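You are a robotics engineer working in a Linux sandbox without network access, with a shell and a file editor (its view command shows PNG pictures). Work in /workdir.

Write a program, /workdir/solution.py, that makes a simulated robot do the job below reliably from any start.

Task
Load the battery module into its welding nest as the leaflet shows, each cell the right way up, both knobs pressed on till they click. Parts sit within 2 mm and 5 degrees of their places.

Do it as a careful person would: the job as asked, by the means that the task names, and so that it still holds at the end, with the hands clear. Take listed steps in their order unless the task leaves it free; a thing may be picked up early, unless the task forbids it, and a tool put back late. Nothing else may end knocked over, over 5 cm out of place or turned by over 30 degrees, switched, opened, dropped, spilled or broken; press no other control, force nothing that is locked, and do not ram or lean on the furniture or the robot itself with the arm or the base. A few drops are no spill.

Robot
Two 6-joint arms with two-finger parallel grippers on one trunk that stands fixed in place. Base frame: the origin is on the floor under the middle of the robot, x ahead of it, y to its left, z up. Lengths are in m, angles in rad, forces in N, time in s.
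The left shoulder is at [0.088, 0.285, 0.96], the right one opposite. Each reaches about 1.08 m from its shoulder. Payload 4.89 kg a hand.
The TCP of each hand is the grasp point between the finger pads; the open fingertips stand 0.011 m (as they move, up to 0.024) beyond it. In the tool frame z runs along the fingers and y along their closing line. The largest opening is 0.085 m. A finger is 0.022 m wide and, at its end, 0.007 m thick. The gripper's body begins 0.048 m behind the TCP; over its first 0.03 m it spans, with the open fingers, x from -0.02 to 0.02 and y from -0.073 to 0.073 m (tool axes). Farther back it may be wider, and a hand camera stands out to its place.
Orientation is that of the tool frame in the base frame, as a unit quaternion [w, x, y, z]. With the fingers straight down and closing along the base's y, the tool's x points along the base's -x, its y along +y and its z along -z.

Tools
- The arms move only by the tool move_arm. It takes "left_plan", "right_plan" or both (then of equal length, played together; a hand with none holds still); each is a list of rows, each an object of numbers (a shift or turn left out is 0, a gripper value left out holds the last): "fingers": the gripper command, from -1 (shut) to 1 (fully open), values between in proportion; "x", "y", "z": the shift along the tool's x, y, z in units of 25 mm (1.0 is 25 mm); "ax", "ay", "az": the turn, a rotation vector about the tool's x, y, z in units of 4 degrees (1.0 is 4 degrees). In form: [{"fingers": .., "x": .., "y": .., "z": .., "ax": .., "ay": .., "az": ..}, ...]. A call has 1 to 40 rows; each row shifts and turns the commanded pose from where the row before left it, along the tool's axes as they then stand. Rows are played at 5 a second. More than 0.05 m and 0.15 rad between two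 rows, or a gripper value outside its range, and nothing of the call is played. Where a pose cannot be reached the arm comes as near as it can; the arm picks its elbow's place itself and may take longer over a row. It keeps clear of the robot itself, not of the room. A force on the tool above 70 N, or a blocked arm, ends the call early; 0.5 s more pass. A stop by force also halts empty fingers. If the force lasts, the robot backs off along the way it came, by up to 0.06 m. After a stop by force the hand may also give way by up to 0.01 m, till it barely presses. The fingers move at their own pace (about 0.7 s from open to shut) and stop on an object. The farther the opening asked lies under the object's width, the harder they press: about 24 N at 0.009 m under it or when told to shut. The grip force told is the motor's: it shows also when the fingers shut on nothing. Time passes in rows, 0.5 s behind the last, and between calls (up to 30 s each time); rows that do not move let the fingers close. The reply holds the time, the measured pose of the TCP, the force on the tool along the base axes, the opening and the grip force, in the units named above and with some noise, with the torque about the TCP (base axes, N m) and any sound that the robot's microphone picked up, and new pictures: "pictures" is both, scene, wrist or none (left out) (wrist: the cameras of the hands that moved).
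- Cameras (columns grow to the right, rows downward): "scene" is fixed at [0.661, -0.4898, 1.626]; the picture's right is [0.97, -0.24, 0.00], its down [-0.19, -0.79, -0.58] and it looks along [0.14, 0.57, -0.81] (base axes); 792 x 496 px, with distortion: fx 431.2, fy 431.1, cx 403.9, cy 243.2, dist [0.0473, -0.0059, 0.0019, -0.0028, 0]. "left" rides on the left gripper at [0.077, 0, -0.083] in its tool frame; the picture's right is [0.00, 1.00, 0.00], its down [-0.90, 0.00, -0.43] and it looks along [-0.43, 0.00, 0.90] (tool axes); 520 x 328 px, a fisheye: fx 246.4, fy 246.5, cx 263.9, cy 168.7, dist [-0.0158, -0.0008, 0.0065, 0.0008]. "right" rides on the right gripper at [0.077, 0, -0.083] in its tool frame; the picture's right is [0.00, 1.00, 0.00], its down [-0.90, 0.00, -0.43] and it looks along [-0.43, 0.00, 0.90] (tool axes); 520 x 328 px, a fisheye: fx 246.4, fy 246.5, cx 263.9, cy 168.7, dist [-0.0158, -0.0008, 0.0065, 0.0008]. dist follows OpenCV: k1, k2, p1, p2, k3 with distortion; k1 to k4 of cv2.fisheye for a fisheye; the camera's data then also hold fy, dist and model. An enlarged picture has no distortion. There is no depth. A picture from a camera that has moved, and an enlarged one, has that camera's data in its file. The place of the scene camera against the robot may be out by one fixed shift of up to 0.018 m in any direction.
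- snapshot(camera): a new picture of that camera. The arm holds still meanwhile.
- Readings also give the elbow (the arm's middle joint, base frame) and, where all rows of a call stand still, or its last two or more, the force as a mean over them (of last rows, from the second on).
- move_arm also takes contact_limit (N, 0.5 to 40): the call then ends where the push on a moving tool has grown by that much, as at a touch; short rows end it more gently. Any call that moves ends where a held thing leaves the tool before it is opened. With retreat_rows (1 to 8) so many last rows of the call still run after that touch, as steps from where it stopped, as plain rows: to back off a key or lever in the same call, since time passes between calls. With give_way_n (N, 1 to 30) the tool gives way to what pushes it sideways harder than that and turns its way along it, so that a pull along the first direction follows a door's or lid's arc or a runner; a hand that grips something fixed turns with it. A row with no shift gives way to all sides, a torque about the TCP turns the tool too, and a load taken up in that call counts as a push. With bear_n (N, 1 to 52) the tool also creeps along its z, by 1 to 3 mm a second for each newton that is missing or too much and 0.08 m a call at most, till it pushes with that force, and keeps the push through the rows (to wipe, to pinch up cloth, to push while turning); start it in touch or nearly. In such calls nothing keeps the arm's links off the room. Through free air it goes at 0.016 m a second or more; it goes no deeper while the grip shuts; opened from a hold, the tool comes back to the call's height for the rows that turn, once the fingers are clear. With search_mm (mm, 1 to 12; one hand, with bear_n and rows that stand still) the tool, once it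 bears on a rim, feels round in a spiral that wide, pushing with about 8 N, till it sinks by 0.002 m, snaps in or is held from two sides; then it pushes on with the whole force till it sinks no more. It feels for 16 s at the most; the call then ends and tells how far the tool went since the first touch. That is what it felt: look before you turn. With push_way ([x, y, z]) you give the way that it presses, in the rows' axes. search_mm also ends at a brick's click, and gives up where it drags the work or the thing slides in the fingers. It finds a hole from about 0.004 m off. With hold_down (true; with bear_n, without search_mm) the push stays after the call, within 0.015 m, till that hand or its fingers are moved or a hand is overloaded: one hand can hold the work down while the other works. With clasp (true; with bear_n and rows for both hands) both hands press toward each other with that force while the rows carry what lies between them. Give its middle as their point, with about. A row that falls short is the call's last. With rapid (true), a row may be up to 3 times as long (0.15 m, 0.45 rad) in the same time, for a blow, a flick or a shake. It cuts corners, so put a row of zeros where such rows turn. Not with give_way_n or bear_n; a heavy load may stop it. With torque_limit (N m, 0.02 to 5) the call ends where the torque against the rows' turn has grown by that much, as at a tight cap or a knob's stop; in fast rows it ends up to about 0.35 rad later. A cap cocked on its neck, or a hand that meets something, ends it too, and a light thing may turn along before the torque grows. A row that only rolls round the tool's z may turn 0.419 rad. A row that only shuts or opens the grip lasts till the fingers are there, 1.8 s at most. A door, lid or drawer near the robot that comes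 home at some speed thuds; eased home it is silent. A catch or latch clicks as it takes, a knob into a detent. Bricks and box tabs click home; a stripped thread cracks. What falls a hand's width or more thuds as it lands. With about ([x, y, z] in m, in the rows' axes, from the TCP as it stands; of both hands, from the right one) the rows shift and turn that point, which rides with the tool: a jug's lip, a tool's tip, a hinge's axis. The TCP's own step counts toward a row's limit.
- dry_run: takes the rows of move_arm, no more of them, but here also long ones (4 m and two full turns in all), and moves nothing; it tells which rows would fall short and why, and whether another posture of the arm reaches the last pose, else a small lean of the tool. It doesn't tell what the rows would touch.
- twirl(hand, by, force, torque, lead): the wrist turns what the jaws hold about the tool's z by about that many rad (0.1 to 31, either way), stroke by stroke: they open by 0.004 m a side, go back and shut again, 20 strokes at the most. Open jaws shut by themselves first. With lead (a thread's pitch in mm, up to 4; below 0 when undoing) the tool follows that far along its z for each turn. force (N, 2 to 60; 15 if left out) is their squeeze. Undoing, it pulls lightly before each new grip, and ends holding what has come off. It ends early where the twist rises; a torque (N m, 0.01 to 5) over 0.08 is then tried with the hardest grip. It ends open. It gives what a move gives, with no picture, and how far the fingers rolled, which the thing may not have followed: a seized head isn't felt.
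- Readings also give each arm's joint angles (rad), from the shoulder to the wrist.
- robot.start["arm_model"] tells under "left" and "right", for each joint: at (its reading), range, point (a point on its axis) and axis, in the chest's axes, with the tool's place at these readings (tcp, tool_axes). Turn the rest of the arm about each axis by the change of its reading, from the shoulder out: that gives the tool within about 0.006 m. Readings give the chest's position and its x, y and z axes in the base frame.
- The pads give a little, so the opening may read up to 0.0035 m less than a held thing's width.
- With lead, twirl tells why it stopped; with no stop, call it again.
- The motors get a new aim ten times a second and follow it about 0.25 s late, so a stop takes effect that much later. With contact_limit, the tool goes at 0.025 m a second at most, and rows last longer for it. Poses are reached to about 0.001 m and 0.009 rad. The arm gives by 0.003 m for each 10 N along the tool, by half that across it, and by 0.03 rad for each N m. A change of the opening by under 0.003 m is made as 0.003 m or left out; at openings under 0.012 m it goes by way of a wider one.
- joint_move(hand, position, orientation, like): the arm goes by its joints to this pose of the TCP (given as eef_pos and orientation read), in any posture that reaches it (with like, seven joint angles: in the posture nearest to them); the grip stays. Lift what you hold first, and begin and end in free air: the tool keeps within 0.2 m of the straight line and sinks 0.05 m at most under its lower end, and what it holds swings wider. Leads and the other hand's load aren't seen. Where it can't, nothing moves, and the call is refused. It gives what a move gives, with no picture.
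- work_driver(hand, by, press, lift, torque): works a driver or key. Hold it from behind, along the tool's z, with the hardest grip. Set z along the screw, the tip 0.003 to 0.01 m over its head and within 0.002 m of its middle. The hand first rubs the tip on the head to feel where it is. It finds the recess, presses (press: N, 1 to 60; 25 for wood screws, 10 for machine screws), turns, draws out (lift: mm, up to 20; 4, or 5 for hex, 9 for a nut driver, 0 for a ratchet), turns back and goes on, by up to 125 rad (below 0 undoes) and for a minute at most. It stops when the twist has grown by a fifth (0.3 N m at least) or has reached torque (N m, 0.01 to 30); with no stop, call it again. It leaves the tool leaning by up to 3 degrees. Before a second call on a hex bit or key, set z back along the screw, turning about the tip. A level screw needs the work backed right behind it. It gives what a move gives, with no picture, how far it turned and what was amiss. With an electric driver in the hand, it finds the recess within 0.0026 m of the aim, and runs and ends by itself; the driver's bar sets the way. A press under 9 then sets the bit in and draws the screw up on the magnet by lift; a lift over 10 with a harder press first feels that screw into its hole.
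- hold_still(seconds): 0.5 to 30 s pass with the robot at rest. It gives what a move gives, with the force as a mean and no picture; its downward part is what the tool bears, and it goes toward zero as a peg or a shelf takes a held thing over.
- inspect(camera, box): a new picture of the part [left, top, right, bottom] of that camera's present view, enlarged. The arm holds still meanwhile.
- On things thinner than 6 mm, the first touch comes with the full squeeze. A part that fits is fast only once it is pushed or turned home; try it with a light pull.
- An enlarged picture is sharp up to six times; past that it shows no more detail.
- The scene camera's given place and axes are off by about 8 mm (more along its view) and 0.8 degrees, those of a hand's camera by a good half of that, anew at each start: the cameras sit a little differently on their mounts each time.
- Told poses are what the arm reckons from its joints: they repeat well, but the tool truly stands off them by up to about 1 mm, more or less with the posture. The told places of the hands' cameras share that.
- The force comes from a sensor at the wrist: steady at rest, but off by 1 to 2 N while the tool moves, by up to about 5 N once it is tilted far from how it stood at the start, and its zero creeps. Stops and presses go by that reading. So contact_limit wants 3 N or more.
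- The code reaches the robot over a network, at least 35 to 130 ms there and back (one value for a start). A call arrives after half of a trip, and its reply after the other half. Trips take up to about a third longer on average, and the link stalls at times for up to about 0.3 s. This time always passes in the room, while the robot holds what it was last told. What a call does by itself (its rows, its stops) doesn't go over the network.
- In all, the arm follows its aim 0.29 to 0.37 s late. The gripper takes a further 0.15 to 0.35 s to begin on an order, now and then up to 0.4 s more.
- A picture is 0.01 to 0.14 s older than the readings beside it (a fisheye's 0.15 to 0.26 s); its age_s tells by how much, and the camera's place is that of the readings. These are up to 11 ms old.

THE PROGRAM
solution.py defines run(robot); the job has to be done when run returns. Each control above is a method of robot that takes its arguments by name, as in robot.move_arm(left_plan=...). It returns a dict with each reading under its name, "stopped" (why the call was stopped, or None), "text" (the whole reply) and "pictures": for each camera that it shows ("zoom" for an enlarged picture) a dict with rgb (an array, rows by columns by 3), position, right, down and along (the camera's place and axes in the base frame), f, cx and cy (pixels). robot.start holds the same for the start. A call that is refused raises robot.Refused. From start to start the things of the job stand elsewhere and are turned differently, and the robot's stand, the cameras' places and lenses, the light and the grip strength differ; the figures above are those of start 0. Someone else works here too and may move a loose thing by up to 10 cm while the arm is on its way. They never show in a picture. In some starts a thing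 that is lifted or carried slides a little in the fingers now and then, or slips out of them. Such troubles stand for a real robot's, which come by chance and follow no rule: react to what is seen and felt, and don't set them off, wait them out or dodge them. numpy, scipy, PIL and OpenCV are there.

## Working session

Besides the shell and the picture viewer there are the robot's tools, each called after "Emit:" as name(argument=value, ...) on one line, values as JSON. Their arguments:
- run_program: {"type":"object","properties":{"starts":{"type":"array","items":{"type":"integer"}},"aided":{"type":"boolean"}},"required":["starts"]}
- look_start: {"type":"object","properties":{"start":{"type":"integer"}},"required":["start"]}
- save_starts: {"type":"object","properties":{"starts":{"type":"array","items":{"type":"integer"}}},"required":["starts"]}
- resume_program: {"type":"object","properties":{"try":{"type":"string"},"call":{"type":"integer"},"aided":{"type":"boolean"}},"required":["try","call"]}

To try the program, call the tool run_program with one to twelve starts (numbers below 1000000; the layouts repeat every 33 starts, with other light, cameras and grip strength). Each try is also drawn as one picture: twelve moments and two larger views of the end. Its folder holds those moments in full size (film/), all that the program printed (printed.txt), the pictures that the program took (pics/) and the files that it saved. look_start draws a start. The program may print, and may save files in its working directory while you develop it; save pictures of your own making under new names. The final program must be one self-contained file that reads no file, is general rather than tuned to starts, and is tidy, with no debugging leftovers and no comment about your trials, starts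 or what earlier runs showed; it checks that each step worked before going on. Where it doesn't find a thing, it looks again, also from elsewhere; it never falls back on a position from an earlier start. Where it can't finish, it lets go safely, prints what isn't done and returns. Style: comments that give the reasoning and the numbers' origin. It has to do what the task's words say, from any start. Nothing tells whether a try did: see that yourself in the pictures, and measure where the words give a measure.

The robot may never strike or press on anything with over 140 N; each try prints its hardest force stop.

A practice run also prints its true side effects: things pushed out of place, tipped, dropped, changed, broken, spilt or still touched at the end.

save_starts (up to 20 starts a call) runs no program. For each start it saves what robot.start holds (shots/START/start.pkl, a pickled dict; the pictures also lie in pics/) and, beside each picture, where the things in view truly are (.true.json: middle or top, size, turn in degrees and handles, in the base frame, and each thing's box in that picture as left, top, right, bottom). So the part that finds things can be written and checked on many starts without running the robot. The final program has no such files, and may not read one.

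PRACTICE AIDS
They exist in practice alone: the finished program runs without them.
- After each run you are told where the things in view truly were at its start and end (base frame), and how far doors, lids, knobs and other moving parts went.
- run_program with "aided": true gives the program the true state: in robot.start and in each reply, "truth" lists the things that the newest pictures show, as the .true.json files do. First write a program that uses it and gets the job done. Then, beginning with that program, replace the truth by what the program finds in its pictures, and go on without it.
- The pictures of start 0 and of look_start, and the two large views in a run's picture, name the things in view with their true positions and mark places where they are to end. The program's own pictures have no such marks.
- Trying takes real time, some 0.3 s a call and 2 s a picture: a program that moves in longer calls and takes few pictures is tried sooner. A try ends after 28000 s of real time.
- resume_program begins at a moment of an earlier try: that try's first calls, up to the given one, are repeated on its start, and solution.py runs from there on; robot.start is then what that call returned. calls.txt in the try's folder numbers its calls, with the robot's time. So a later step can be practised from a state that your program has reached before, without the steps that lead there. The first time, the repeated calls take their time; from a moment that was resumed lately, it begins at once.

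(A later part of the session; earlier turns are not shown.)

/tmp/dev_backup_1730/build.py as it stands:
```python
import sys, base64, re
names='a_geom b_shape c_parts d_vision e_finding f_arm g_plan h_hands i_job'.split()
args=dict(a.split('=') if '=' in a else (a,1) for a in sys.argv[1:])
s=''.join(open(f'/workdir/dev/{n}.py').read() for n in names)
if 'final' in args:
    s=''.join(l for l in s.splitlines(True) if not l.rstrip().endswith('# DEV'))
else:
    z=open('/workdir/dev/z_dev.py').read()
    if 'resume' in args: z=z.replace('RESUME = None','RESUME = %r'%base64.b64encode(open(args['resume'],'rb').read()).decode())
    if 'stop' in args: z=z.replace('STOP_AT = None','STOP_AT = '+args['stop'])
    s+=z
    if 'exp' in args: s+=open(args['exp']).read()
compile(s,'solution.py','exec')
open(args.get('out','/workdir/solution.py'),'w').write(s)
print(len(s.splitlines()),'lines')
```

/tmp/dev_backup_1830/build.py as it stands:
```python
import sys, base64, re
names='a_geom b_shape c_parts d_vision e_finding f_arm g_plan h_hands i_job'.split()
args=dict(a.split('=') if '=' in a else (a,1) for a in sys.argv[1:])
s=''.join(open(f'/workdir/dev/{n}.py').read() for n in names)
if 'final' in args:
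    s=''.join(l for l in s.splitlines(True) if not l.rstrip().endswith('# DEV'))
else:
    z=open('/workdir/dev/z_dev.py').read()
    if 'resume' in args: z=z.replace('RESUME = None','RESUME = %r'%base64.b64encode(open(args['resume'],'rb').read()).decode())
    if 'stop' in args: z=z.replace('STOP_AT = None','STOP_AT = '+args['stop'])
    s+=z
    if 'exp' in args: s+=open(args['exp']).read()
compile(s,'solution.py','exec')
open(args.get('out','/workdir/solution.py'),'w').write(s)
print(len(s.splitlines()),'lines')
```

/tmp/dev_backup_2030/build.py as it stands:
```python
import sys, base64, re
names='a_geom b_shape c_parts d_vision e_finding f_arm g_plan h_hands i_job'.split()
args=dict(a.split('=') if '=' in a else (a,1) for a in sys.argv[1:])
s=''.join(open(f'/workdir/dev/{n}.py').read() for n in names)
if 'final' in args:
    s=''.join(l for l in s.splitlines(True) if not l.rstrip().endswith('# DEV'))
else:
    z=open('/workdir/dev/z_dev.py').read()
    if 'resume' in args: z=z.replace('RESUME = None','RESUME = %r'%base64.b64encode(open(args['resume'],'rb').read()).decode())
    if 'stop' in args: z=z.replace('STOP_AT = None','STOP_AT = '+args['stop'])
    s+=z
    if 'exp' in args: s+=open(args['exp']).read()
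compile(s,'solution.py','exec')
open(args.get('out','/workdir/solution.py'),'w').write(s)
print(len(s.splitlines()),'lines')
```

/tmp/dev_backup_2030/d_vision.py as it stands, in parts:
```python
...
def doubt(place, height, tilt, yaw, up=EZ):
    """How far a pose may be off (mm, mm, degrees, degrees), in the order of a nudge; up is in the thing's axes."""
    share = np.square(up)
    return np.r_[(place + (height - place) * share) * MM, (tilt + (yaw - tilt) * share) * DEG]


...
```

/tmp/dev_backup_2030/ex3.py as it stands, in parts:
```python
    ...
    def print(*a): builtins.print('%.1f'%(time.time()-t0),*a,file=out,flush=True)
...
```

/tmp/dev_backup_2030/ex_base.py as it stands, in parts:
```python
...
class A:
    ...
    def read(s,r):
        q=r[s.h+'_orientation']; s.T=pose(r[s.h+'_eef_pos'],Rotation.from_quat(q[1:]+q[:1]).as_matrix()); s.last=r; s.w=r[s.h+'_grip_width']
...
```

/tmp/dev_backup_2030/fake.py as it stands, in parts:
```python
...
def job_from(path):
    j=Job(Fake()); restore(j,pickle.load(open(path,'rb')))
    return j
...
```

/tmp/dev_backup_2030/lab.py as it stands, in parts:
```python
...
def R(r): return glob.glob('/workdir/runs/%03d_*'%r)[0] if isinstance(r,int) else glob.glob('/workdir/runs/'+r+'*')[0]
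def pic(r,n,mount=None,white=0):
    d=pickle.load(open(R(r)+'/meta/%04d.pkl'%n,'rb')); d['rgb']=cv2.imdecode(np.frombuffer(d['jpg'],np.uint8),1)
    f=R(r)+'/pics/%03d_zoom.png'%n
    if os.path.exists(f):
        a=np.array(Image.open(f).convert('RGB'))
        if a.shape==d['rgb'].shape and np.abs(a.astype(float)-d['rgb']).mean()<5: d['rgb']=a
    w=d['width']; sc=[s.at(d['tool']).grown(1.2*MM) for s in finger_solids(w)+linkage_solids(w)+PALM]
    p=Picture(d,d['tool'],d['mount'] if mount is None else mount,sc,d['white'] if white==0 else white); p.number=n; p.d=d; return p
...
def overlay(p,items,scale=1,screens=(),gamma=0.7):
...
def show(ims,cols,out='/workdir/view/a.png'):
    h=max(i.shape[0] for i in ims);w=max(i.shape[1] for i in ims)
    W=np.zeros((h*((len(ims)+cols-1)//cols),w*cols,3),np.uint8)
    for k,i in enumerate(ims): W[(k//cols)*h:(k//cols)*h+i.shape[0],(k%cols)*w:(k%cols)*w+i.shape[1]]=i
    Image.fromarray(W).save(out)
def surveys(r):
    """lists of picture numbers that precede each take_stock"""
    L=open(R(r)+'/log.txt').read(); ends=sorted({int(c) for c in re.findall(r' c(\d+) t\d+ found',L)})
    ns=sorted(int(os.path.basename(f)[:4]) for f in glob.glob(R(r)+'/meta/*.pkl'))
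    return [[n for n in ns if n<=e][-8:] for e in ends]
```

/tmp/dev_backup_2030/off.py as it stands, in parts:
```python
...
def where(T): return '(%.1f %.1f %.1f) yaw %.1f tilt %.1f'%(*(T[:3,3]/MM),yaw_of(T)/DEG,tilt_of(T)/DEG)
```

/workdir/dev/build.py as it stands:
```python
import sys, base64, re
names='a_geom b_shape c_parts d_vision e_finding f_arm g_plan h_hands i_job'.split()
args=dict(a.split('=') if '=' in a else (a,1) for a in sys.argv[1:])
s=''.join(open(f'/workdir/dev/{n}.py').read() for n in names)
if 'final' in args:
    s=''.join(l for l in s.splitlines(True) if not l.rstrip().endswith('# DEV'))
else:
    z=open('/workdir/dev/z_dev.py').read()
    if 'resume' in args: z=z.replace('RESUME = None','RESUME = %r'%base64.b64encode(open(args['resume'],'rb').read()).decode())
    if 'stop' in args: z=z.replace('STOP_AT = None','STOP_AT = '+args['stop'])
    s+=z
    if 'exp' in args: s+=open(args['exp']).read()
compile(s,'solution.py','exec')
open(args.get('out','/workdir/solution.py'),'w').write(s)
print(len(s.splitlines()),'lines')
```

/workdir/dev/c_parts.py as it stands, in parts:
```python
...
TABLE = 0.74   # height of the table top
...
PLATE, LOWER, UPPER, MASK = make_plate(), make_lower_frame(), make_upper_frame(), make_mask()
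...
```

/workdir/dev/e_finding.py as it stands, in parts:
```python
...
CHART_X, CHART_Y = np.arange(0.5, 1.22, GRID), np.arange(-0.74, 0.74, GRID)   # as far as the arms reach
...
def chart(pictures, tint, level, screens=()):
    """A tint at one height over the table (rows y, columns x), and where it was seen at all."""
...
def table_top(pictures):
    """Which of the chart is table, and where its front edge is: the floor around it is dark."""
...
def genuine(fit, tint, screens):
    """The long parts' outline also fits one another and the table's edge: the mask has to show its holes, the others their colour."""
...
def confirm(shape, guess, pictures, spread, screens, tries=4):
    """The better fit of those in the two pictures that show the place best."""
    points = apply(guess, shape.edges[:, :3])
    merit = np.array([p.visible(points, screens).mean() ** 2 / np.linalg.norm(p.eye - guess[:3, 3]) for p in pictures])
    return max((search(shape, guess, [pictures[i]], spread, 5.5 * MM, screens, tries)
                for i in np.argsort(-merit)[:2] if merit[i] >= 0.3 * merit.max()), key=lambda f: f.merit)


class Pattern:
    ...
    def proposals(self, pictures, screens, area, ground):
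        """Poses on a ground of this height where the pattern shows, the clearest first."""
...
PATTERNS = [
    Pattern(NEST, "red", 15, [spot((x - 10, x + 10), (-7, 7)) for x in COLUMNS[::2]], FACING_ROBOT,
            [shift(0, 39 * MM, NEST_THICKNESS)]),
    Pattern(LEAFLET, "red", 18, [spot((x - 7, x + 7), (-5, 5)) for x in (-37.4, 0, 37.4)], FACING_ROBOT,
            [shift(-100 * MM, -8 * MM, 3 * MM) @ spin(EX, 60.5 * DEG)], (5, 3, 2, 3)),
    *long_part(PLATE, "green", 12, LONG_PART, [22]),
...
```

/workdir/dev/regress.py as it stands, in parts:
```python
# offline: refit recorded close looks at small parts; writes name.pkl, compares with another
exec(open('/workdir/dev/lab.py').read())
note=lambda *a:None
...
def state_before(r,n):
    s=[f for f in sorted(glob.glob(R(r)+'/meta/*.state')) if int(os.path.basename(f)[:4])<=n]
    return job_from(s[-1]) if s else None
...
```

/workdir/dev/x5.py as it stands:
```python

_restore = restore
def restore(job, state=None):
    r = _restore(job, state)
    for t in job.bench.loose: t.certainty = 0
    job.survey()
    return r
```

```bash
cd /workdir; grep -av "^ *[0-9]* c[0-9]* t[0-9]*    " runs/033_start93/log.txt | cut -c1-200 | head -60; python3 dev/build.py resume=runs/032_start97/meta/0144.state exp=dev/x5.py
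```

```text
 762 c564 t1243 found welding mask (743.0 149.6 755.7) yaw -100.6 tilt 55.1 score 0.88 merit 0.88 sure inf
 763 c564 t1243 found knob (755.4 -93.0 740.0) yaw -0.0 tilt 0.0 score 0.80 merit 0.72 sure 0.30
 763 c564 t1243 found knob (620.4 -167.3 740.0) yaw 0.0 tilt 0.0 score 0.63 merit 0.63 sure 0.40
 763 c564 t1243 === checkpoint welding mask
 763 c564 t1243 shove (743.0 149.6 755.7) yaw -100.6 tilt 55.1 to (816.8 136.1 755.7) yaw -100.6 tilt 55.1 left
 794 c586 t1295 found welding mask (751.9 147.4 739.7) yaw -100.8 tilt 0.1 score 0.88 merit 0.88 sure inf
 796 c586 t1295 found knob (620.8 -167.3 740.0) yaw -0.0 tilt 0.0 score 0.65 merit 0.65 sure 0.39
 796 c586 t1295 found knob (757.0 -93.3 740.0) yaw -0.0 tilt 0.0 score 0.75 merit 0.55 sure 0.32
 796 c586 t1295 === checkpoint welding mask
 806 c589 t1309 fit stack stack score 0.76 merit 0.43 n 311 moved [0.3 -0.1 -0.0 | 0.00 0.00 0.09] err [0.2 0.1 0.3 | 0.05 0.05 0.10] (835.8 -40.0 754.7) yaw -89.7 tilt 0.0 pics [589]
 806 c589 t1309 fetch welding mask (751.8 147.5 740.0) yaw -100.8 tilt 0.0 right G(12 0 29) pitch -10 heading -101 open 68 gap 0.0 cost 0.24+0.49
 808 c591 t1312 fit sight welding mask score 0.84 merit 0.84 n 234 moved [-0.7 1.9 0.1 | 0.02 -0.03 0.32] err [0.3 0.1 0.4 | 0.29 0.23 0.12] (753.8 147.8 740.0) yaw -100.5 tilt 0.0 pics [591]
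 814 c594 t1322 put welding mask right G(13 0 29) pitch -10 heading -90 open 68 gap 0.0 cost 0.00+0.11
 818 c596 t1325 fit load welding mask score 0.86 merit 0.71 n 159 moved [-0.4 0.0 -0.0 | 0.06 0.70 0.15] err [0.3 0.2 0.3 | 0.48 0.44 0.18] (835.3 -39.4 878.5) yaw -89.9 tilt 0.6 pics [596]
 820 c598 t1327 fit load welding mask score 0.90 merit 0.74 n 159 moved [0.1 -0.0 -0.1 | 0.04 -0.17 0.03] err [0.3 0.2 0.3 | 0.49 0.48 0.17] (835.6 -40.6 855.6) yaw -89.4 tilt 0.2 pics [598]
 834 c608 t1342 fit load welding mask score 0.89 merit 0.72 n 154 moved [0.2 -0.0 -0.3 | 0.03 -0.38 0.05] err [0.3 0.2 0.3 | 0.47 0.40 0.20] (835.1 -39.8 839.4) yaw -89.8 tilt 0.6 pics [608]
 840 c609 t1346 height -0.2 gap 0.0 off [-0.6 0.5 0.1 | 0.21 0.01 0.05]
 845 c612 t1349 fit seated welding mask score 0.86 merit 0.83 n 218 moved [-0.2 -0.1 0.6 | 0.12 0.10 -0.17] err [0.4 0.3 0.5 | 0.80 0.29 0.13] (835.6 -39.8 831.4) yaw -89.9 tilt 0.2 pics [612]
 845 c612 t1349 === checkpoint left knob
 846 c612 t1349 fetch knob (620.4 -167.3 740.0) yaw 0.0 tilt 0.0 left G(3 0 36) pitch -10 heading 120 open 34 gap 0.0 cost 0.16+0.40
 852 c615 t1359 fit sight knob score 0.89 merit 0.89 n 56 moved [-2.3 0.4 0.0 | 0.01 -0.01 -0.00] err [0.2 0.3 0.6 | 0.30 0.29 4.00] (618.1 -166.9 740.0) yaw -0.0 tilt 0.0 pics [615]
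 858 c618 t1370 put left knob left G(3 0 36) pitch -10 heading 135 open 34 gap 0.0 cost 0.00+0.12
 860 c620 t1372 loose load [-1.0 -0.0 -0.3 | 0.01 0.57 0.00] 0.98 firm 0.89
 860 c620 t1372 fit load knob score 0.89 merit 0.74 n 53 moved [-0.3 -0.0 0.1 | 0.00 -0.06 -0.00] err [0.3 0.2 0.2 | 0.48 0.49 0.50] (835.0 40.3 878.3) yaw 135.1 tilt 0.2 pics [620]
 860 c620 t1372 fit stack stack score 0.87 merit 0.49 n 381 moved [0.4 -1.3 0.2 | -0.01 -0.00 -0.24] err [0.2 0.1 0.4 | 0.05 0.05 0.12] (834.6 -40.0 755.0) yaw -90.0 tilt 0.0 pics [620]
 866 c623 t1380 height 1.8 gap 0.0 off [-0.0 -0.1 0.0 | 0.01 -0.12 -0.14]
 867 c624 t1382 knob height 0.8 heard: snap
 870 c627 t1386 fit seated knob score 0.96 merit 0.96 n 70 moved [0.2 0.1 0.7 | 0.13 0.00 0.00] err [0.4 0.4 0.8 | 1.17 1.15 1.50] (834.7 39.8 851.7) yaw -90.0 tilt 0.1 pics [627]
 870 c627 t1386 === checkpoint right knob
 871 c627 t1386 fetch knob (757.0 -93.3 740.0) yaw -0.0 tilt 0.0 right G(0 0 35) pitch -0 heading -150 open 34 gap 0.0 cost 0.00+0.33
 877 c630 t1394 fit sight knob score 0.85 merit 0.85 n 54 moved [0.9 0.2 0.0 | -0.00 -0.00 0.00] err [0.3 0.2 0.6 | 0.29 0.29 4.00] (757.9 -93.0 740.0) yaw 0.0 tilt 0.0 pics [630]
 881 c633 t1404 put right knob right G(-0 0 35) pitch -0 heading -150 open 34 gap 0.0 cost 0.00+0.09
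 884 c635 t1406 loose load [-0.1 -0.0 -0.5 | -0.00 0.28 0.00] 0.93 firm 0.85
 884 c635 t1406 fit load knob score 0.85 merit 0.71 n 46 moved [0.2 -0.0 -0.0 | 0.00 0.08 0.00] err [0.2 0.2 0.2 | 0.49 0.48 0.50] (836.4 -120.5 877.5) yaw -150.1 tilt 0.1 pics [635]
 884 c635 t1406 fit stack stack score 0.83 merit 0.40 n 283 moved [-0.2 -0.3 -0.2 | 0.01 0.00 -0.07] err [0.2 0.2 0.5 | 0.05 0.05 0.17] (835.6 -39.4 754.6) yaw -89.9 tilt 0.0 pics [635]
 889 c638 t1414 height 2.1 gap 0.0 off [-0.2 -0.2 -0.0 | -0.08 -0.16 -0.23]
 890 c639 t1416 knob height 1.1 heard: snap
 892 c642 t1420 fit seated knob score 0.98 merit 0.98 n 58 moved [-0.0 0.1 0.7 | 0.03 -0.03 -0.00] err [0.3 0.4 1.1 | 1.26 1.03 1.50] (835.9 -119.4 851.3) yaw -89.9 tilt 0.1 pics [642]
2430 lines
```

View /workdir/runs/033_start93/film.png

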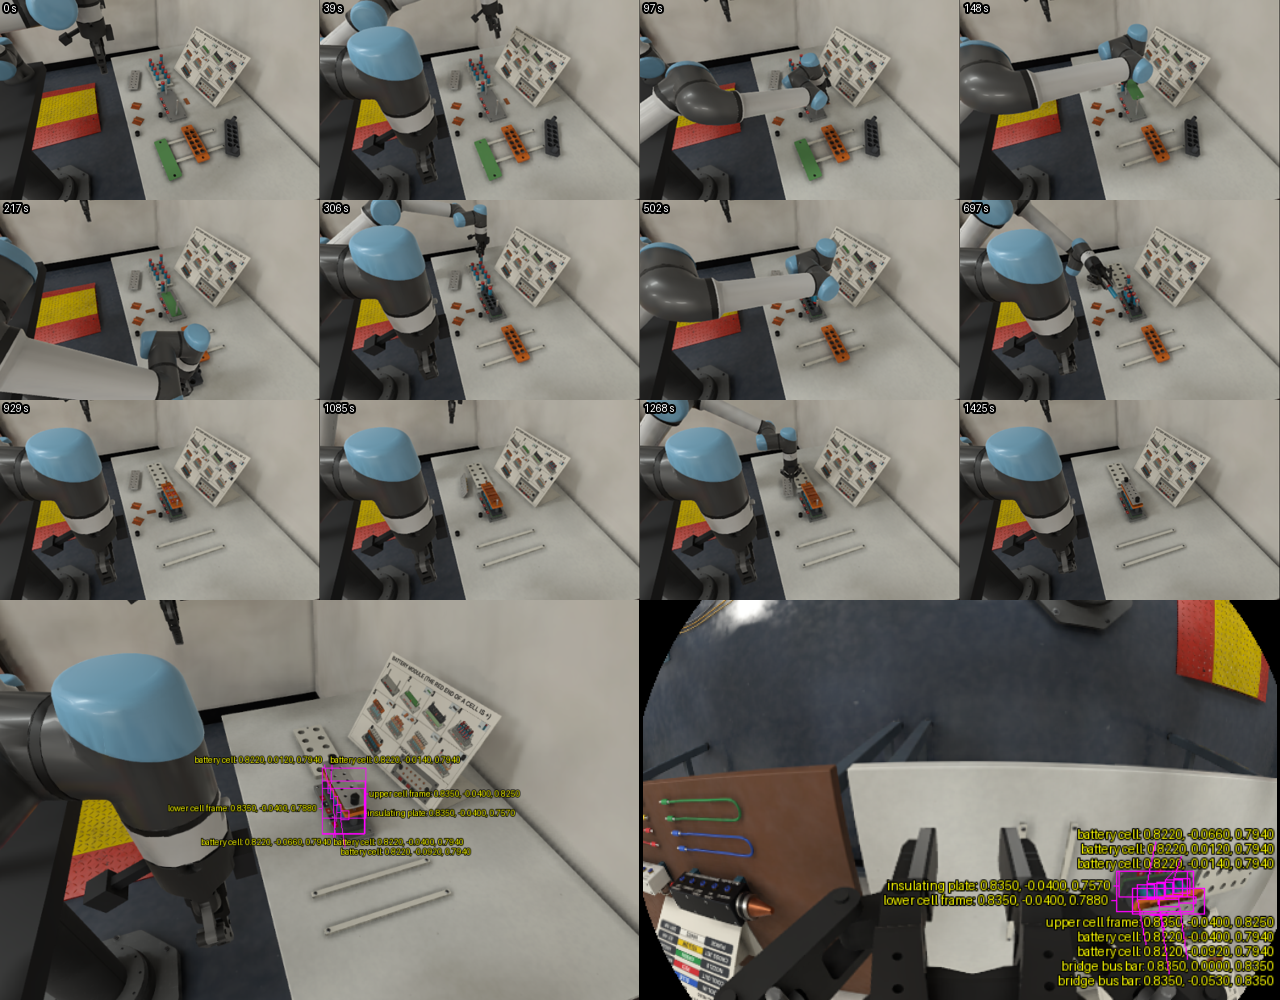

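```bash
cd /workdir; python3 dev/build.py resume=runs/032_start97/meta/0144.state exp=dev/x5.py stop=2; tail -3 runs/032_start97/calls.txt
```

```text
2430 lines
142 294.0 s inspect
143 295.7 s move_arm
144 295.8 s inspect
```

Emit:
resume_program(try="032_start97", call=144)

```text
start 97: the program ran to its end; ended at 739 s after 158 calls; force stops 0; side effects: none; picture: runs/034_start97/film.png
truly, at the start (base frame, m): insulating plate middle [0.735, -0.31, 0.752], turned -90.0 degrees; lower cell frame middle [1.045, -0.347, 0.769], turned -26.0 degrees; upper cell frame middle [0.87, -0.285, 0.758], turned -81.0 degrees; battery cell middle [0.651, 0.304, 0.775], turned 27.0 degrees; battery cell middle [0.972, 0.403, 0.775], turned 82.0 degrees; battery cell middle [0.718, 0.296, 0.775], turned 86.0 degrees; battery cell middle [0.882, 0.287, 0.775], turned -90.0 degrees; battery cell middle [0.828, 0.235, 0.775], turned -90.0 degrees; battery cell middle [0.882, 0.235, 0.775], turned -90.0 degrees; battery cell middle [0.828, 0.183, 0.775], turned -90.0 degrees; battery cell middle [0.882, 0.183, 0.775], turned -90.0 degrees; battery cell middle [0.698, 0.143, 0.775], turned -137.0 degrees; battery cell middle [0.882, 0.131, 0.775], turned -90.0 degrees; bridge bus bar middle [0.964, 0.107, 0.746], turned -81.0 degrees; bridge bus bar middle [0.768, 0.114, 0.746], turned 44.0 degrees; terminal bus bar middle [0.914, -0.104, 0.746], turned -28.0 degrees
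truly, at the end (base frame, m): insulating plate middle [0.835, -0.04, 0.757], turned 90.0 degrees; lower cell frame middle [0.835, -0.04, 0.788], turned 90.0 degrees; upper cell frame middle [0.715, -0.041, 0.748], turned -90.0 degrees; battery cell middle [0.651, 0.304, 0.775], turned 27.0 degrees; battery cell middle [0.972, 0.403, 0.775], turned 82.0 degrees; battery cell middle [0.718, 0.296, 0.775], turned 86.0 degrees; battery cell middle [0.882, 0.287, 0.775], turned -90.0 degrees; battery cell middle [0.828, 0.235, 0.775], turned -90.0 degrees; battery cell middle [0.882, 0.235, 0.775], turned -90.0 degrees; battery cell middle [0.828, 0.183, 0.775], turned -90.0 degrees; battery cell middle [0.882, 0.183, 0.775], turned -90.0 degrees; battery cell middle [0.698, 0.143, 0.775], turned -137.0 degrees; battery cell middle [0.882, 0.131, 0.775], turned -90.0 degrees; bridge bus bar middle [0.964, 0.107, 0.746], turned -81.0 degrees; bridge bus bar middle [0.768, 0.114, 0.746], turned 44.0 degrees; terminal bus bar middle [0.914, -0.104, 0.746], turned -28.0 degrees
```

```bash
cd /workdir; grep -av "^ *[0-9]* c[0-9]* t[0-9]*    " runs/034_start97/log.txt | grep -av "found \(batt\|bridge\|term\|knob\)" | cut -c1-200 | head -50
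```

```text
 183 c162 t321 found insulating plate (735.0 -309.8 748.2) yaw -89.9 tilt 1.4 score 0.99 merit 0.99 sure inf
 184 c162 t321 found upper cell frame (714.6 -41.2 741.6) yaw -89.6 tilt 1.0 score 0.94 merit 0.94 sure 0.18
 248 c162 t321 found lower cell frame (665.4 -38.0 767.8) yaw 90.2 tilt 96.9 score 0.61 merit 0.61 sure inf
 250 c162 t321 found welding mask (635.8 -40.1 739.1) yaw -90.2 tilt 0.3 score 0.99 merit 0.94 sure inf
 255 c162 t321 === checkpoint insulating plate
 255 c162 t321 shove (665.4 -38.0 767.8) yaw 90.2 tilt 96.9 to (590.4 -37.9 767.8) yaw 90.2 tilt 96.9 right
 287 c184 t391 found insulating plate (735.3 -310.3 750.1) yaw -90.0 tilt 0.4 score 1.00 merit 1.00 sure inf
 288 c184 t391 found upper cell frame (714.3 -41.7 742.9) yaw -89.6 tilt 1.5 score 0.91 merit 0.86 sure 0.15
 318 c184 t391 found lower cell frame (734.2 391.3 767.4) yaw 179.5 tilt 89.9 score 0.75 merit 0.72 sure inf
 319 c184 t391 found welding mask (636.0 -40.5 740.2) yaw -90.0 tilt 0.4 score 0.98 merit 0.98 sure inf
 325 c184 t391 === checkpoint insulating plate
 325 c184 t391 shove (734.2 391.3 767.4) yaw 179.5 tilt 89.9 to (733.6 316.3 767.4) yaw 179.5 tilt 89.9 left
 357 c206 t456 found insulating plate (734.9 -310.4 750.1) yaw -90.0 tilt 0.4 score 1.00 merit 1.00 sure inf
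 358 c206 t456 found upper cell frame (714.7 -42.1 744.4) yaw -89.7 tilt 2.2 score 0.91 merit 0.87 sure 0.05
 430 c206 t456 found lower cell frame (665.2 -38.1 767.3) yaw 89.9 tilt 93.1 score 0.75 merit 0.64 sure inf
 432 c206 t456 found welding mask (635.6 -39.9 740.5) yaw -90.0 tilt 0.1 score 0.99 merit 0.99 sure inf
 438 c206 t456 === checkpoint insulating plate
 438 c206 t456 shove (665.2 -38.1 767.3) yaw 89.9 tilt 93.1 to (590.2 -38.0 767.3) yaw 89.9 tilt 93.1 right
 470 c228 t528 found insulating plate (734.9 -309.7 748.2) yaw -90.0 tilt 1.2 score 0.99 merit 0.99 sure inf
 471 c228 t528 found upper cell frame (715.1 -40.9 741.2) yaw -89.6 tilt 0.9 score 0.95 merit 0.95 sure 0.15
 546 c228 t528 found lower cell frame (666.9 -33.2 767.8) yaw 90.4 tilt 92.5 score 0.73 merit 0.59 sure inf
 547 c228 t528 found welding mask (636.5 -39.8 739.2) yaw -90.2 tilt 0.3 score 0.99 merit 0.89 sure inf
 551 c228 t528 === checkpoint insulating plate
 551 c228 t528 shove (666.9 -33.2 767.8) yaw 90.4 tilt 92.5 to (591.9 -33.6 767.8) yaw 90.4 tilt 92.5 right
 592 c250 t598 found insulating plate (734.7 -310.3 750.2) yaw -89.9 tilt 0.3 score 0.99 merit 0.99 sure inf
 593 c250 t598 found upper cell frame (715.3 -41.3 742.9) yaw -89.6 tilt 1.6 score 0.90 merit 0.85 sure 0.14
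 595 c250 t598 found lower cell frame (734.4 360.8 748.8) yaw -175.4 tilt 5.1 score 0.85 merit 0.83 sure inf
 596 c250 t598 found welding mask (637.0 -40.2 740.1) yaw -90.0 tilt 0.2 score 0.98 merit 0.98 sure inf
 599 c250 t598 === checkpoint insulating plate
 635 c253 t635 fit stack stack score 0.93 merit 0.92 n 252 moved [-0.2 -0.2 -0.1 | 0.00 0.00 -0.05] err [0.2 0.1 0.5 | 0.05 0.05 0.10] (835.2 -40.0 755.7) yaw -90.0 tilt 0.0 pics [253]
 635 c253 t635 fetch insulating plate (734.7 -310.3 750.2) yaw -89.9 tilt 0.3 right G(8 0 22) pitch 10 heading -90 open 68 gap 0.0 cost 0.84+0.44
 639 c255 t642 fit sight insulating plate score 1.00 merit 1.00 n 161 moved [0.0 0.9 0.2 | 0.43 -0.02 -0.12] err [0.2 0.1 0.4 | 1.31 0.40 0.09] (735.6 -310.3 750.4) yaw -90.0 tilt 0.1 pics [255]
 644 c258 t651 put insulating plate right G(8 0 22) pitch 10 heading 90 open 68 gap 2.0 cost 0.00+1.81
 650 c260 t657 fit load insulating plate score 1.00 merit 0.78 n 98 moved [-0.1 0.1 -0.4 | 0.00 -0.17 -0.21] err [0.2 0.1 0.4 | 0.59 0.49 0.12] (835.2 -39.8 877.3) yaw 89.6 tilt 0.4 pics [260]
 658 c268 t669 fit load insulating plate score 0.97 merit 0.76 n 98 moved [-0.0 -0.0 0.0 | 0.01 -0.06 -0.01] err [0.2 0.1 0.4 | 0.59 0.51 0.12] (835.0 -40.3 856.0) yaw 89.8 tilt 0.1 pics [268]
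 668 c274 t682 height 2.6 gap 2.0 off [-0.4 0.3 -0.1 | 0.16 0.05 0.00]
 670 c277 t685 fit seated insulating plate score 0.92 merit 0.88 n 145 moved [0.5 -0.4 -0.4 | -0.02 -0.16 0.08] err [0.3 0.1 0.6 | 1.16 0.50 0.10] (834.8 -40.5 755.3) yaw -89.9 tilt 0.2 pics [277]
 670 c277 t685 === checkpoint lower cell frame
 676 c280 t695 fit stack stack score 0.91 merit 0.88 n 407 moved [-0.1 -0.3 0.0 | 0.01 -0.00 -0.08] err [0.1 0.1 0.4 | 0.05 0.05 0.07] (835.1 -40.0 755.9) yaw -90.0 tilt 0.0 pics [280]
 676 c280 t695 fetch lower cell frame (734.4 360.8 748.8) yaw -175.4 tilt 5.1 left G(-50 0 24) pitch -5 heading -175 open 68 gap 0.0 cost 2.04+0.32
 679 c282 t698 fit sight lower cell frame score 0.76 merit 0.70 n 301 moved [-1.0 0.7 -0.0 | -0.10 0.40 -0.04] err [0.2 0.2 0.4 | 0.46 0.41 0.10] (735.4 360.2 748.8) yaw -175.4 tilt 5.5 pics [282]
 686 c285 t708 put lower cell frame left G(-50 0 24) pitch -0 heading -90 open 68 gap 0.0 cost 0.00+1.33
 692 c287 t712 fit load lower cell frame score 0.66 merit 0.51 n 232 moved [-0.2 0.1 0.0 | -0.00 0.19 0.00] err [0.2 0.1 0.2 | 0.51 0.25 0.13] (836.2 -40.1 878.3) yaw -90.0 tilt 0.1 pics [287]
 701 c293 t721 fit load lower cell frame score 0.66 merit 0.52 n 231 moved [0.0 0.0 0.0 | 0.01 0.02 -0.00] err [0.2 0.1 0.2 | 0.50 0.25 0.14] (835.0 -39.8 856.3) yaw -90.2 tilt 0.1 pics [293]
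 715 c299 t735 height -1.1 gap 0.0 off [-0.5 -0.1 -0.0 | -0.01 -0.08 0.14]
 720 c302 t739 fit seated lower cell frame score 0.90 merit 0.85 n 315 moved [-0.3 -0.1 -0.7 | -0.00 -0.07 -0.10] err [0.1 0.2 0.4 | 0.44 0.38 0.10] (835.0 -39.7 759.2) yaw -90.1 tilt 0.1 pics [302]
 720 c302 t739 === checkpoint cell 1 of the back row
```

```bash
cd /workdir; export OPENBLAS_NUM_THREADS=1; cat > /tmp/c9.py <<'E'
exec(open('/workdir/dev/lab.py').read())
note=lambda *a:None
r='034_start97'
ims=[]
for k in map(int,sys.argv[1].split(',')):
    ns=surveys(r)[k]; ps=[pic(r,n) for n in ns]
    j=job_from(sorted(glob.glob(R(r)+'/meta/*.state'))[0]); b=j.bench
    table,_=table_top(ps)
    known=[s for t in b.things if t.state=='fixed' or t.shape in (PLATE,UPPER) for s in t.solids]
    pat=[p for p in PATTERNS if p.shape is LOWER][1]
    print(ns)
    for g in itertools.islice(pat.proposals(ps,known,table,TABLE),6):
        fs=[confirm(LOWER,g@rest,ps,doubt(*pat.spread,rest[2,:3]),known,pat.tries) for rest in pat.rests]
        f=max(fs,key=lambda f:f.merit)
        print(where(g),'|',' '.join('%.2f'%f.merit for f in fs),'|',where(f.T),f.count and genuine(f,'dark',known),flush=True)
    sh,seen=chart(ps,'dark',TABLE+0.024,known); ims.append(np.repeat((sh*255).astype(np.uint8)[::-1,:,None],3,2))
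show(ims,len(ims),'/workdir/view/%s.png'%sys.argv[2])
E
(python3 /tmp/c9.py 0,3 a > /tmp/s1.txt 2>&1 & python3 /tmp/c9.py 2,4 b > /tmp/s2.txt 2>&1; wait); cat /tmp/s1.txt /tmp/s2.txt
```

```text
[147, 149, 151, 153, 156, 158, 160, 162]
(738.0 414.0 740.0) yaw -180.0 tilt 0.0 | 0.27 0.26 0.25 0.22 0.50 0.51 0.36 0.29 0.30 | (737.9 411.1 768.7) yaw -0.5 tilt 90.0 True
(676.0 414.0 740.0) yaw -8.0 tilt 0.0 | 0.09 0.11 0.21 0.23 0.50 0.41 0.35 0.25 0.27 | (744.7 410.2 761.0) yaw -1.0 tilt 90.3 True
(792.0 412.0 740.0) yaw -172.0 tilt 0.0 | 0.24 0.10 0.27 0.09 0.14 0.46 0.28 0.29 0.28 | (737.1 413.1 762.1) yaw 0.4 tilt 96.8 True
(684.0 -36.0 740.0) yaw -88.0 tilt 0.0 | 0.23 0.23 0.29 0.22 0.53 0.61 0.27 0.32 0.30 | (665.4 -38.0 767.8) yaw 90.1 tilt 96.9 True
(870.0 -700.0 740.0) yaw -180.0 tilt 0.0 | 0.24 0.00 0.00 0.00 0.02 0.00 0.08 0.00 0.00 | (766.0 -687.5 735.8) yaw 180.0 tilt 3.2 True
(816.0 358.0 740.0) yaw -80.0 tilt 0.0 | 0.12 0.10 0.10 0.29 0.15 0.15 0.21 0.13 0.12 | (822.5 255.6 735.7) yaw 91.7 tilt 31.1 False
[213, 215, 217, 219, 222, 224, 226, 228]
(730.0 334.0 740.0) yaw -180.0 tilt 0.0 | 0.16 0.15 0.27 0.13 0.42 0.43 0.40 0.23 0.25 | (734.3 355.9 766.3) yaw 3.2 tilt 82.3 True
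(684.0 -34.0 740.0) yaw -88.0 tilt 0.0 | 0.24 0.21 0.30 0.24 0.58 0.57 0.30 0.34 0.32 | (686.1 -62.0 768.4) yaw -89.8 tilt 83.1 True
(738.0 396.0 740.0) yaw -180.0 tilt 0.0 | 0.23 0.16 0.14 0.22 0.15 0.27 0.20 0.16 0.18 | (737.2 392.8 769.7) yaw 2.6 tilt 88.4 True
(674.0 334.0 740.0) yaw -180.0 tilt 0.0 | 0.11 0.13 0.21 0.14 0.49 0.38 0.44 0.38 0.23 | (733.7 335.9 768.7) yaw -176.1 tilt 97.8 True
(872.0 -700.0 740.0) yaw -180.0 tilt 0.0 | 0.24 0.00 0.00 0.00 0.02 0.00 0.08 0.00 0.00 | (768.0 -687.8 735.9) yaw 180.0 tilt 3.4 True
(802.0 366.0 740.0) yaw -12.0 tilt 0.0 | 0.18 0.15 0.15 0.24 0.19 0.14 0.26 0.19 0.18 | (715.8 369.8 782.7) yaw -0.3 tilt 115.2 True
[191, 193, 195, 197, 200, 202, 204, 206]
(732.0 336.0 740.0) yaw -180.0 tilt 0.0 | 0.17 0.17 0.19 0.17 0.38 0.39 0.18 0.21 0.18 | (737.4 355.0 768.6) yaw 3.7 tilt 79.1 True
(676.0 336.0 740.0) yaw -180.0 tilt 0.0 | 0.14 0.09 0.11 0.15 0.37 0.37 0.41 0.19 0.20 | (732.9 335.3 771.1) yaw -176.0 tilt 101.7 True
(1090.0 188.0 740.0) yaw -24.0 tilt 0.0 | 0.19 0.20 0.18 0.19 0.18 0.16 0.17 0.22 0.18 | (1129.8 149.5 776.1) yaw 154.4 tilt 115.4 True
(684.0 -36.0 740.0) yaw -92.0 tilt 0.0 | 0.24 0.27 0.31 0.28 0.62 0.64 0.31 0.39 0.31 | (665.0 -38.7 767.2) yaw 89.9 tilt 92.7 True
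(764.0 396.0 740.0) yaw -180.0 tilt 0.0 | 0.22 0.21 0.22 0.16 0.20 0.50 0.16 0.17 0.14 | (735.5 388.3 769.5) yaw 4.4 tilt 92.7 True
(796.0 334.0 740.0) yaw -180.0 tilt 0.0 | 0.14 0.19 0.15 0.15 0.39 0.27 0.26 0.16 0.17 | (743.1 334.3 768.4) yaw -176.3 tilt 99.1 True
[235, 237, 239, 241, 244, 246, 248, 250]
(730.0 372.0 740.0) yaw -176.0 tilt 0.0 | 0.79 0.81 0.84 0.38 0.28 0.29 0.31 0.43 0.48 | (734.2 360.6 749.2) yaw -175.1 tilt 4.6 True
(684.0 -30.0 740.0) yaw -92.0 tilt 0.0 | 0.23 0.28 0.32 0.28 0.48 0.62 0.40 0.30 0.30 | (665.5 -29.0 768.3) yaw 90.0 tilt 92.3 True
(784.0 360.0 740.0) yaw -160.0 tilt 0.0 | 0.18 0.18 0.16 0.17 0.19 0.20 0.19 0.20 0.19 | (778.1 367.5 768.5) yaw 19.5 tilt 82.8 False
(1128.0 -646.0 740.0) yaw -176.0 tilt 0.0 | 0.09 0.38 0.35 0.37 0.20 0.29 0.41 0.29 0.36 | (1128.1 -647.7 769.9) yaw -178.9 tilt 117.2 True
(838.0 364.0 740.0) yaw -20.0 tilt 0.0 | 0.14 0.12 0.14 0.12 0.20 0.09 0.15 0.13 0.14 | (820.3 375.1 771.4) yaw -16.5 tilt 85.7 True
(668.0 364.0 740.0) yaw -88.0 tilt 0.0 | 0.12 0.13 0.17 0.11 0.15 0.20 0.11 0.13 0.14 | (657.1 395.8 769.2) yaw 92.4 tilt 90.4 True
```

View /workdir/view/a.png

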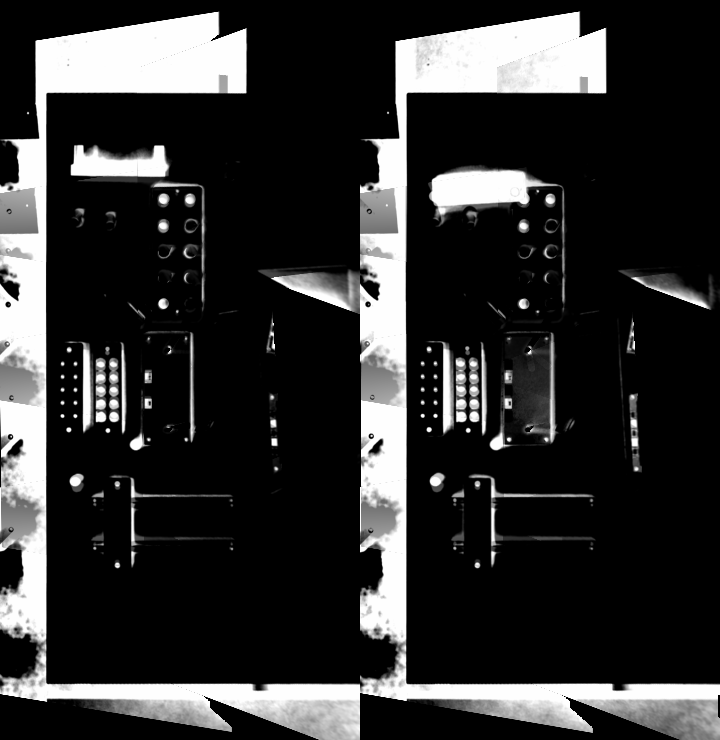

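```bash
cd /workdir; export OPENBLAS_NUM_THREADS=1; python3 - <<'E'
exec(open('/workdir/dev/lab.py').read())
r='034_start97'
show([overlay(pic(r,n),[]) for n in (156,162,222,228,244,250)],3,'/workdir/view/b.png')
E
```

```text
(no output)
```

View /workdir/view/b.png

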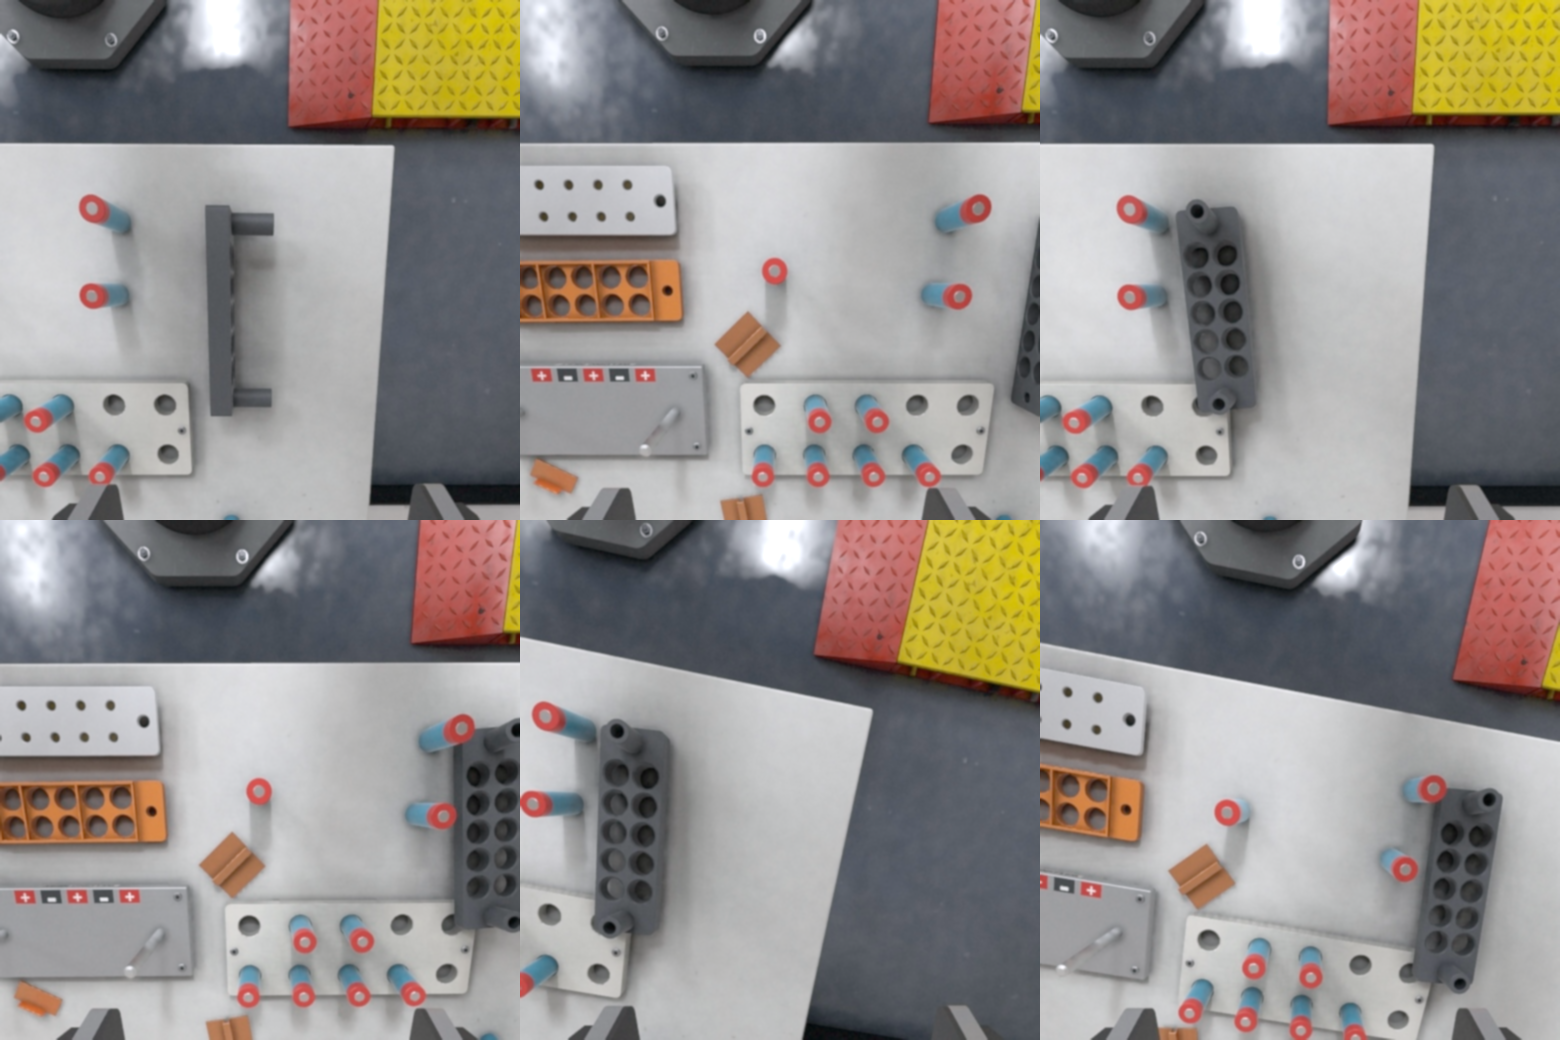

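```bash
cd /workdir; export OPENBLAS_NUM_THREADS=1; python3 - <<'E'
exec(open('/workdir/dev/lab.py').read())
r='034_start97'; ims=[]
for k in (0,3):
    ps=[pic(r,n) for n in surveys(r)[k]]
    table,front=table_top(ps); fl=chart(ps,'dark',TABLE)[0]
    ims+=[np.repeat((a*255).astype(np.uint8)[::-1,:,None],3,2) for a in (table*1.0,fl)]
    print(front,CHART_Y[np.flatnonzero(np.diff(table[:,-1]*1))])
show(ims,4)
E
```

```text
0.5860000000000001 [-0.67 -0.64  0.56  0.69]
0.5860000000000001 [-0.67 -0.64  0.36  0.37  0.56  0.69]
```

View /workdir/view/a.png

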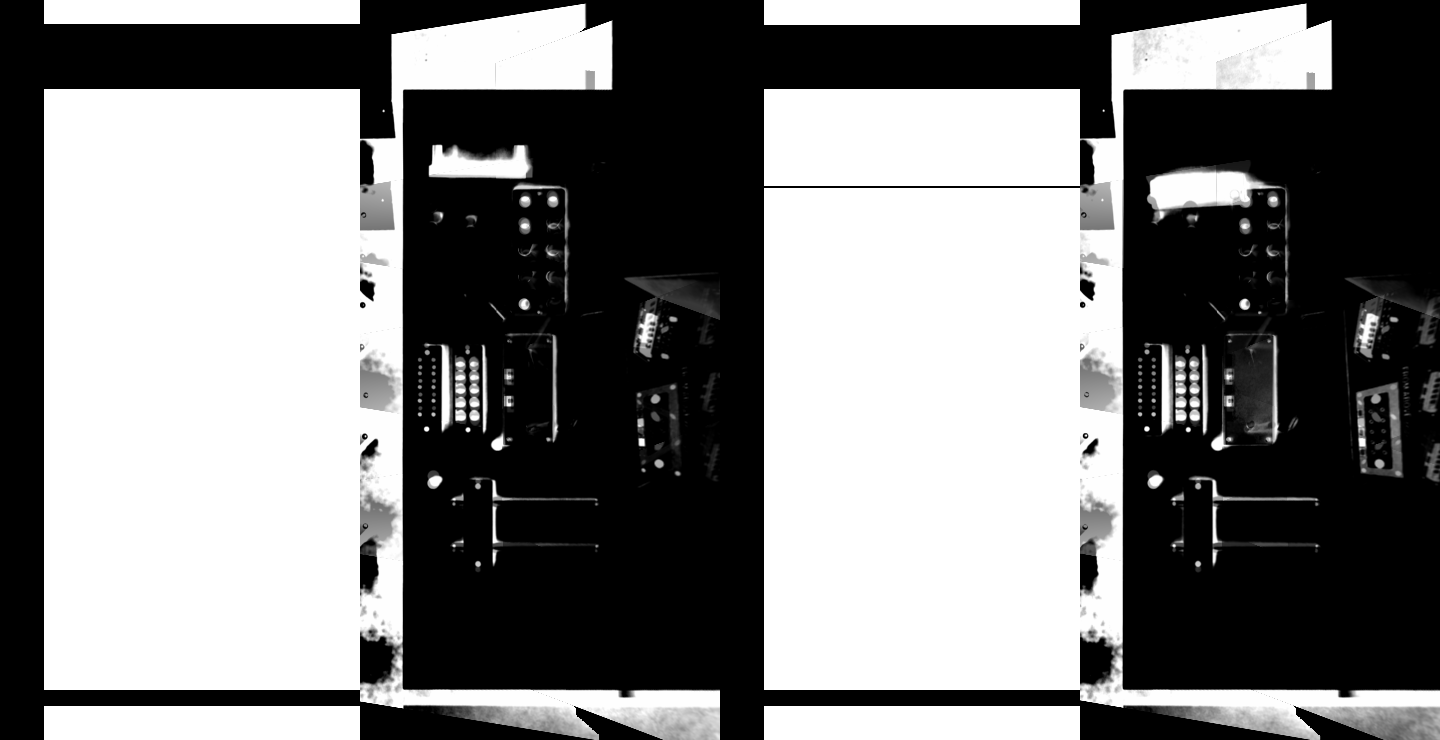

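```bash
cd /workdir; export OPENBLAS_NUM_THREADS=1; cat > /tmp/c10.py <<'E'
exec(open('/workdir/dev/lab.py').read())
for r in sorted(glob.glob('/workdir/runs/02[678]_*'))[int(sys.argv[1])::2]:
    r=os.path.basename(r); out=[]
    for ns in surveys(r)[:3]:
        try: ps=[pic(r,n) for n in ns]
        except Exception: continue
        table,front=table_top(ps); fl=chart(ps,'dark',TABLE)[0]
        m=fl[:, (CHART_X > front) & (CHART_X < front + 0.35)].mean(axis=1); s=''
        for th in (0.7,0.85):
            b=CHART_Y[m>th]; s+=' (%.2f %.2f)'%(b[b<0].max(initial=-1),b[b>0].min(initial=1))
        out.append('%.3f'%front+s+' in %.2f'%m[np.abs(CHART_Y)<0.48].max())
    print(r,' | '.join(out),flush=True)
E
(python3 /tmp/c10.py 0 > /tmp/s1.txt 2>&1 & python3 /tmp/c10.py 1 > /tmp/s2.txt 2>&1; wait); cat /tmp/s1.txt /tmp/s2.txt
```

```text
026_start70 0.586 (-0.69 0.51) (-1.00 0.51) in 0.38
027_start77 0.586 (-0.69 0.51) (-1.00 0.51) in 0.38
027_start79 0.586 (-0.59 0.61) (-0.59 0.61) in 0.22 | 0.586 (-0.59 0.61) (-0.59 0.61) in 0.28 | 0.586 (-0.59 0.61) (-0.59 1.00) in 0.31
027_start81 0.586 (-0.54 0.66) (-0.54 0.66) in 0.41 | 0.584 (-0.54 0.66) (-0.54 1.00) in 0.35 | 0.586 (-0.54 1.00) (-0.54 1.00) in 0.28
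027_start83 0.586 (-0.64 0.56) (-0.64 0.56) in 0.28
027_start87 0.586 (-1.00 0.46) (-1.00 0.46) in 1.00 | 0.584 (-1.00 0.46) (-1.00 0.47) in 1.00
027_start89 0.586 (-1.00 0.51) (-1.00 0.51) in 0.47 | 0.584 (-1.00 0.51) (-1.00 0.51) in 0.49 | 0.584 (-0.69 0.51) (-0.69 0.51) in 0.46
028_start72 0.586 (-1.00 0.46) (-1.00 0.46) in 1.00 | 0.584 (-1.00 0.46) (-1.00 0.46) in 1.00
028_start86 0.586 (-1.00 0.37) (-1.00 0.37) in 1.00
028_start91 0.586 (-0.64 0.56) (-0.64 0.56) in 0.19 | 0.586 (-1.00 0.56) (-1.00 0.56) in 0.14
028_start93 0.586 (-0.64 0.56) (-0.64 0.56) in 0.28 | 0.586 (-1.00 0.56) (-1.00 0.56) in 0.33 | 0.586 (-0.64 0.56) (-0.64 0.56) in 0.25
028_start96 0.586 (-0.64 0.56) (-0.64 0.56) in 0.24
028_start98 0.586 (-0.59 0.61) (-0.59 0.61) in 0.34 | 0.584 (-0.59 0.61) (-0.59 0.61) in 0.35
027_start76 0.586 (-1.00 0.51) (-1.00 0.51) in 0.39 | 0.584 (-1.00 0.51) (-1.00 0.51) in 0.31
027_start78 0.636 (-0.64 0.56) (-0.64 0.56) in 0.36
027_start80 0.586 (-0.69 0.51) (-1.00 0.51) in 0.47 | 0.586 (-1.00 0.51) (-1.00 0.51) in 0.65 | 0.586 (-0.69 0.51) (-0.69 0.51) in 0.37
027_start82 0.586 (-0.64 0.56) (-0.64 0.56) in 0.22
027_start84 0.584 (-0.59 0.61) (-0.59 0.61) in 0.35 | 0.586 (-0.59 0.61) (-0.59 0.61) in 0.29 | 0.586 (-0.59 0.61) (-0.59 1.00) in 0.29
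027_start88 0.636 (-0.64 0.56) (-0.64 0.56) in 0.38
028_start69 0.584 (-1.00 0.51) (-1.00 0.51) in 0.39 | 0.586 (-1.00 0.51) (-1.00 0.51) in 0.45
028_start85 0.586 (-0.64 0.56) (-0.64 0.56) in 0.44 | 0.586 (-1.00 0.56) (-1.00 0.56) in 0.28
028_start90 0.584 (-0.64 0.56) (-0.64 0.56) in 0.58 | 0.584 (-0.35 0.56) (-1.00 0.56) in 0.72
028_start92 0.586 (-0.64 0.56) (-0.64 0.56) in 0.22 | 0.586 (-1.00 0.56) (-1.00 0.56) in 0.21
028_start94 
028_start97 0.586 (-0.64 0.56) (-0.64 0.56) in 0.26
```

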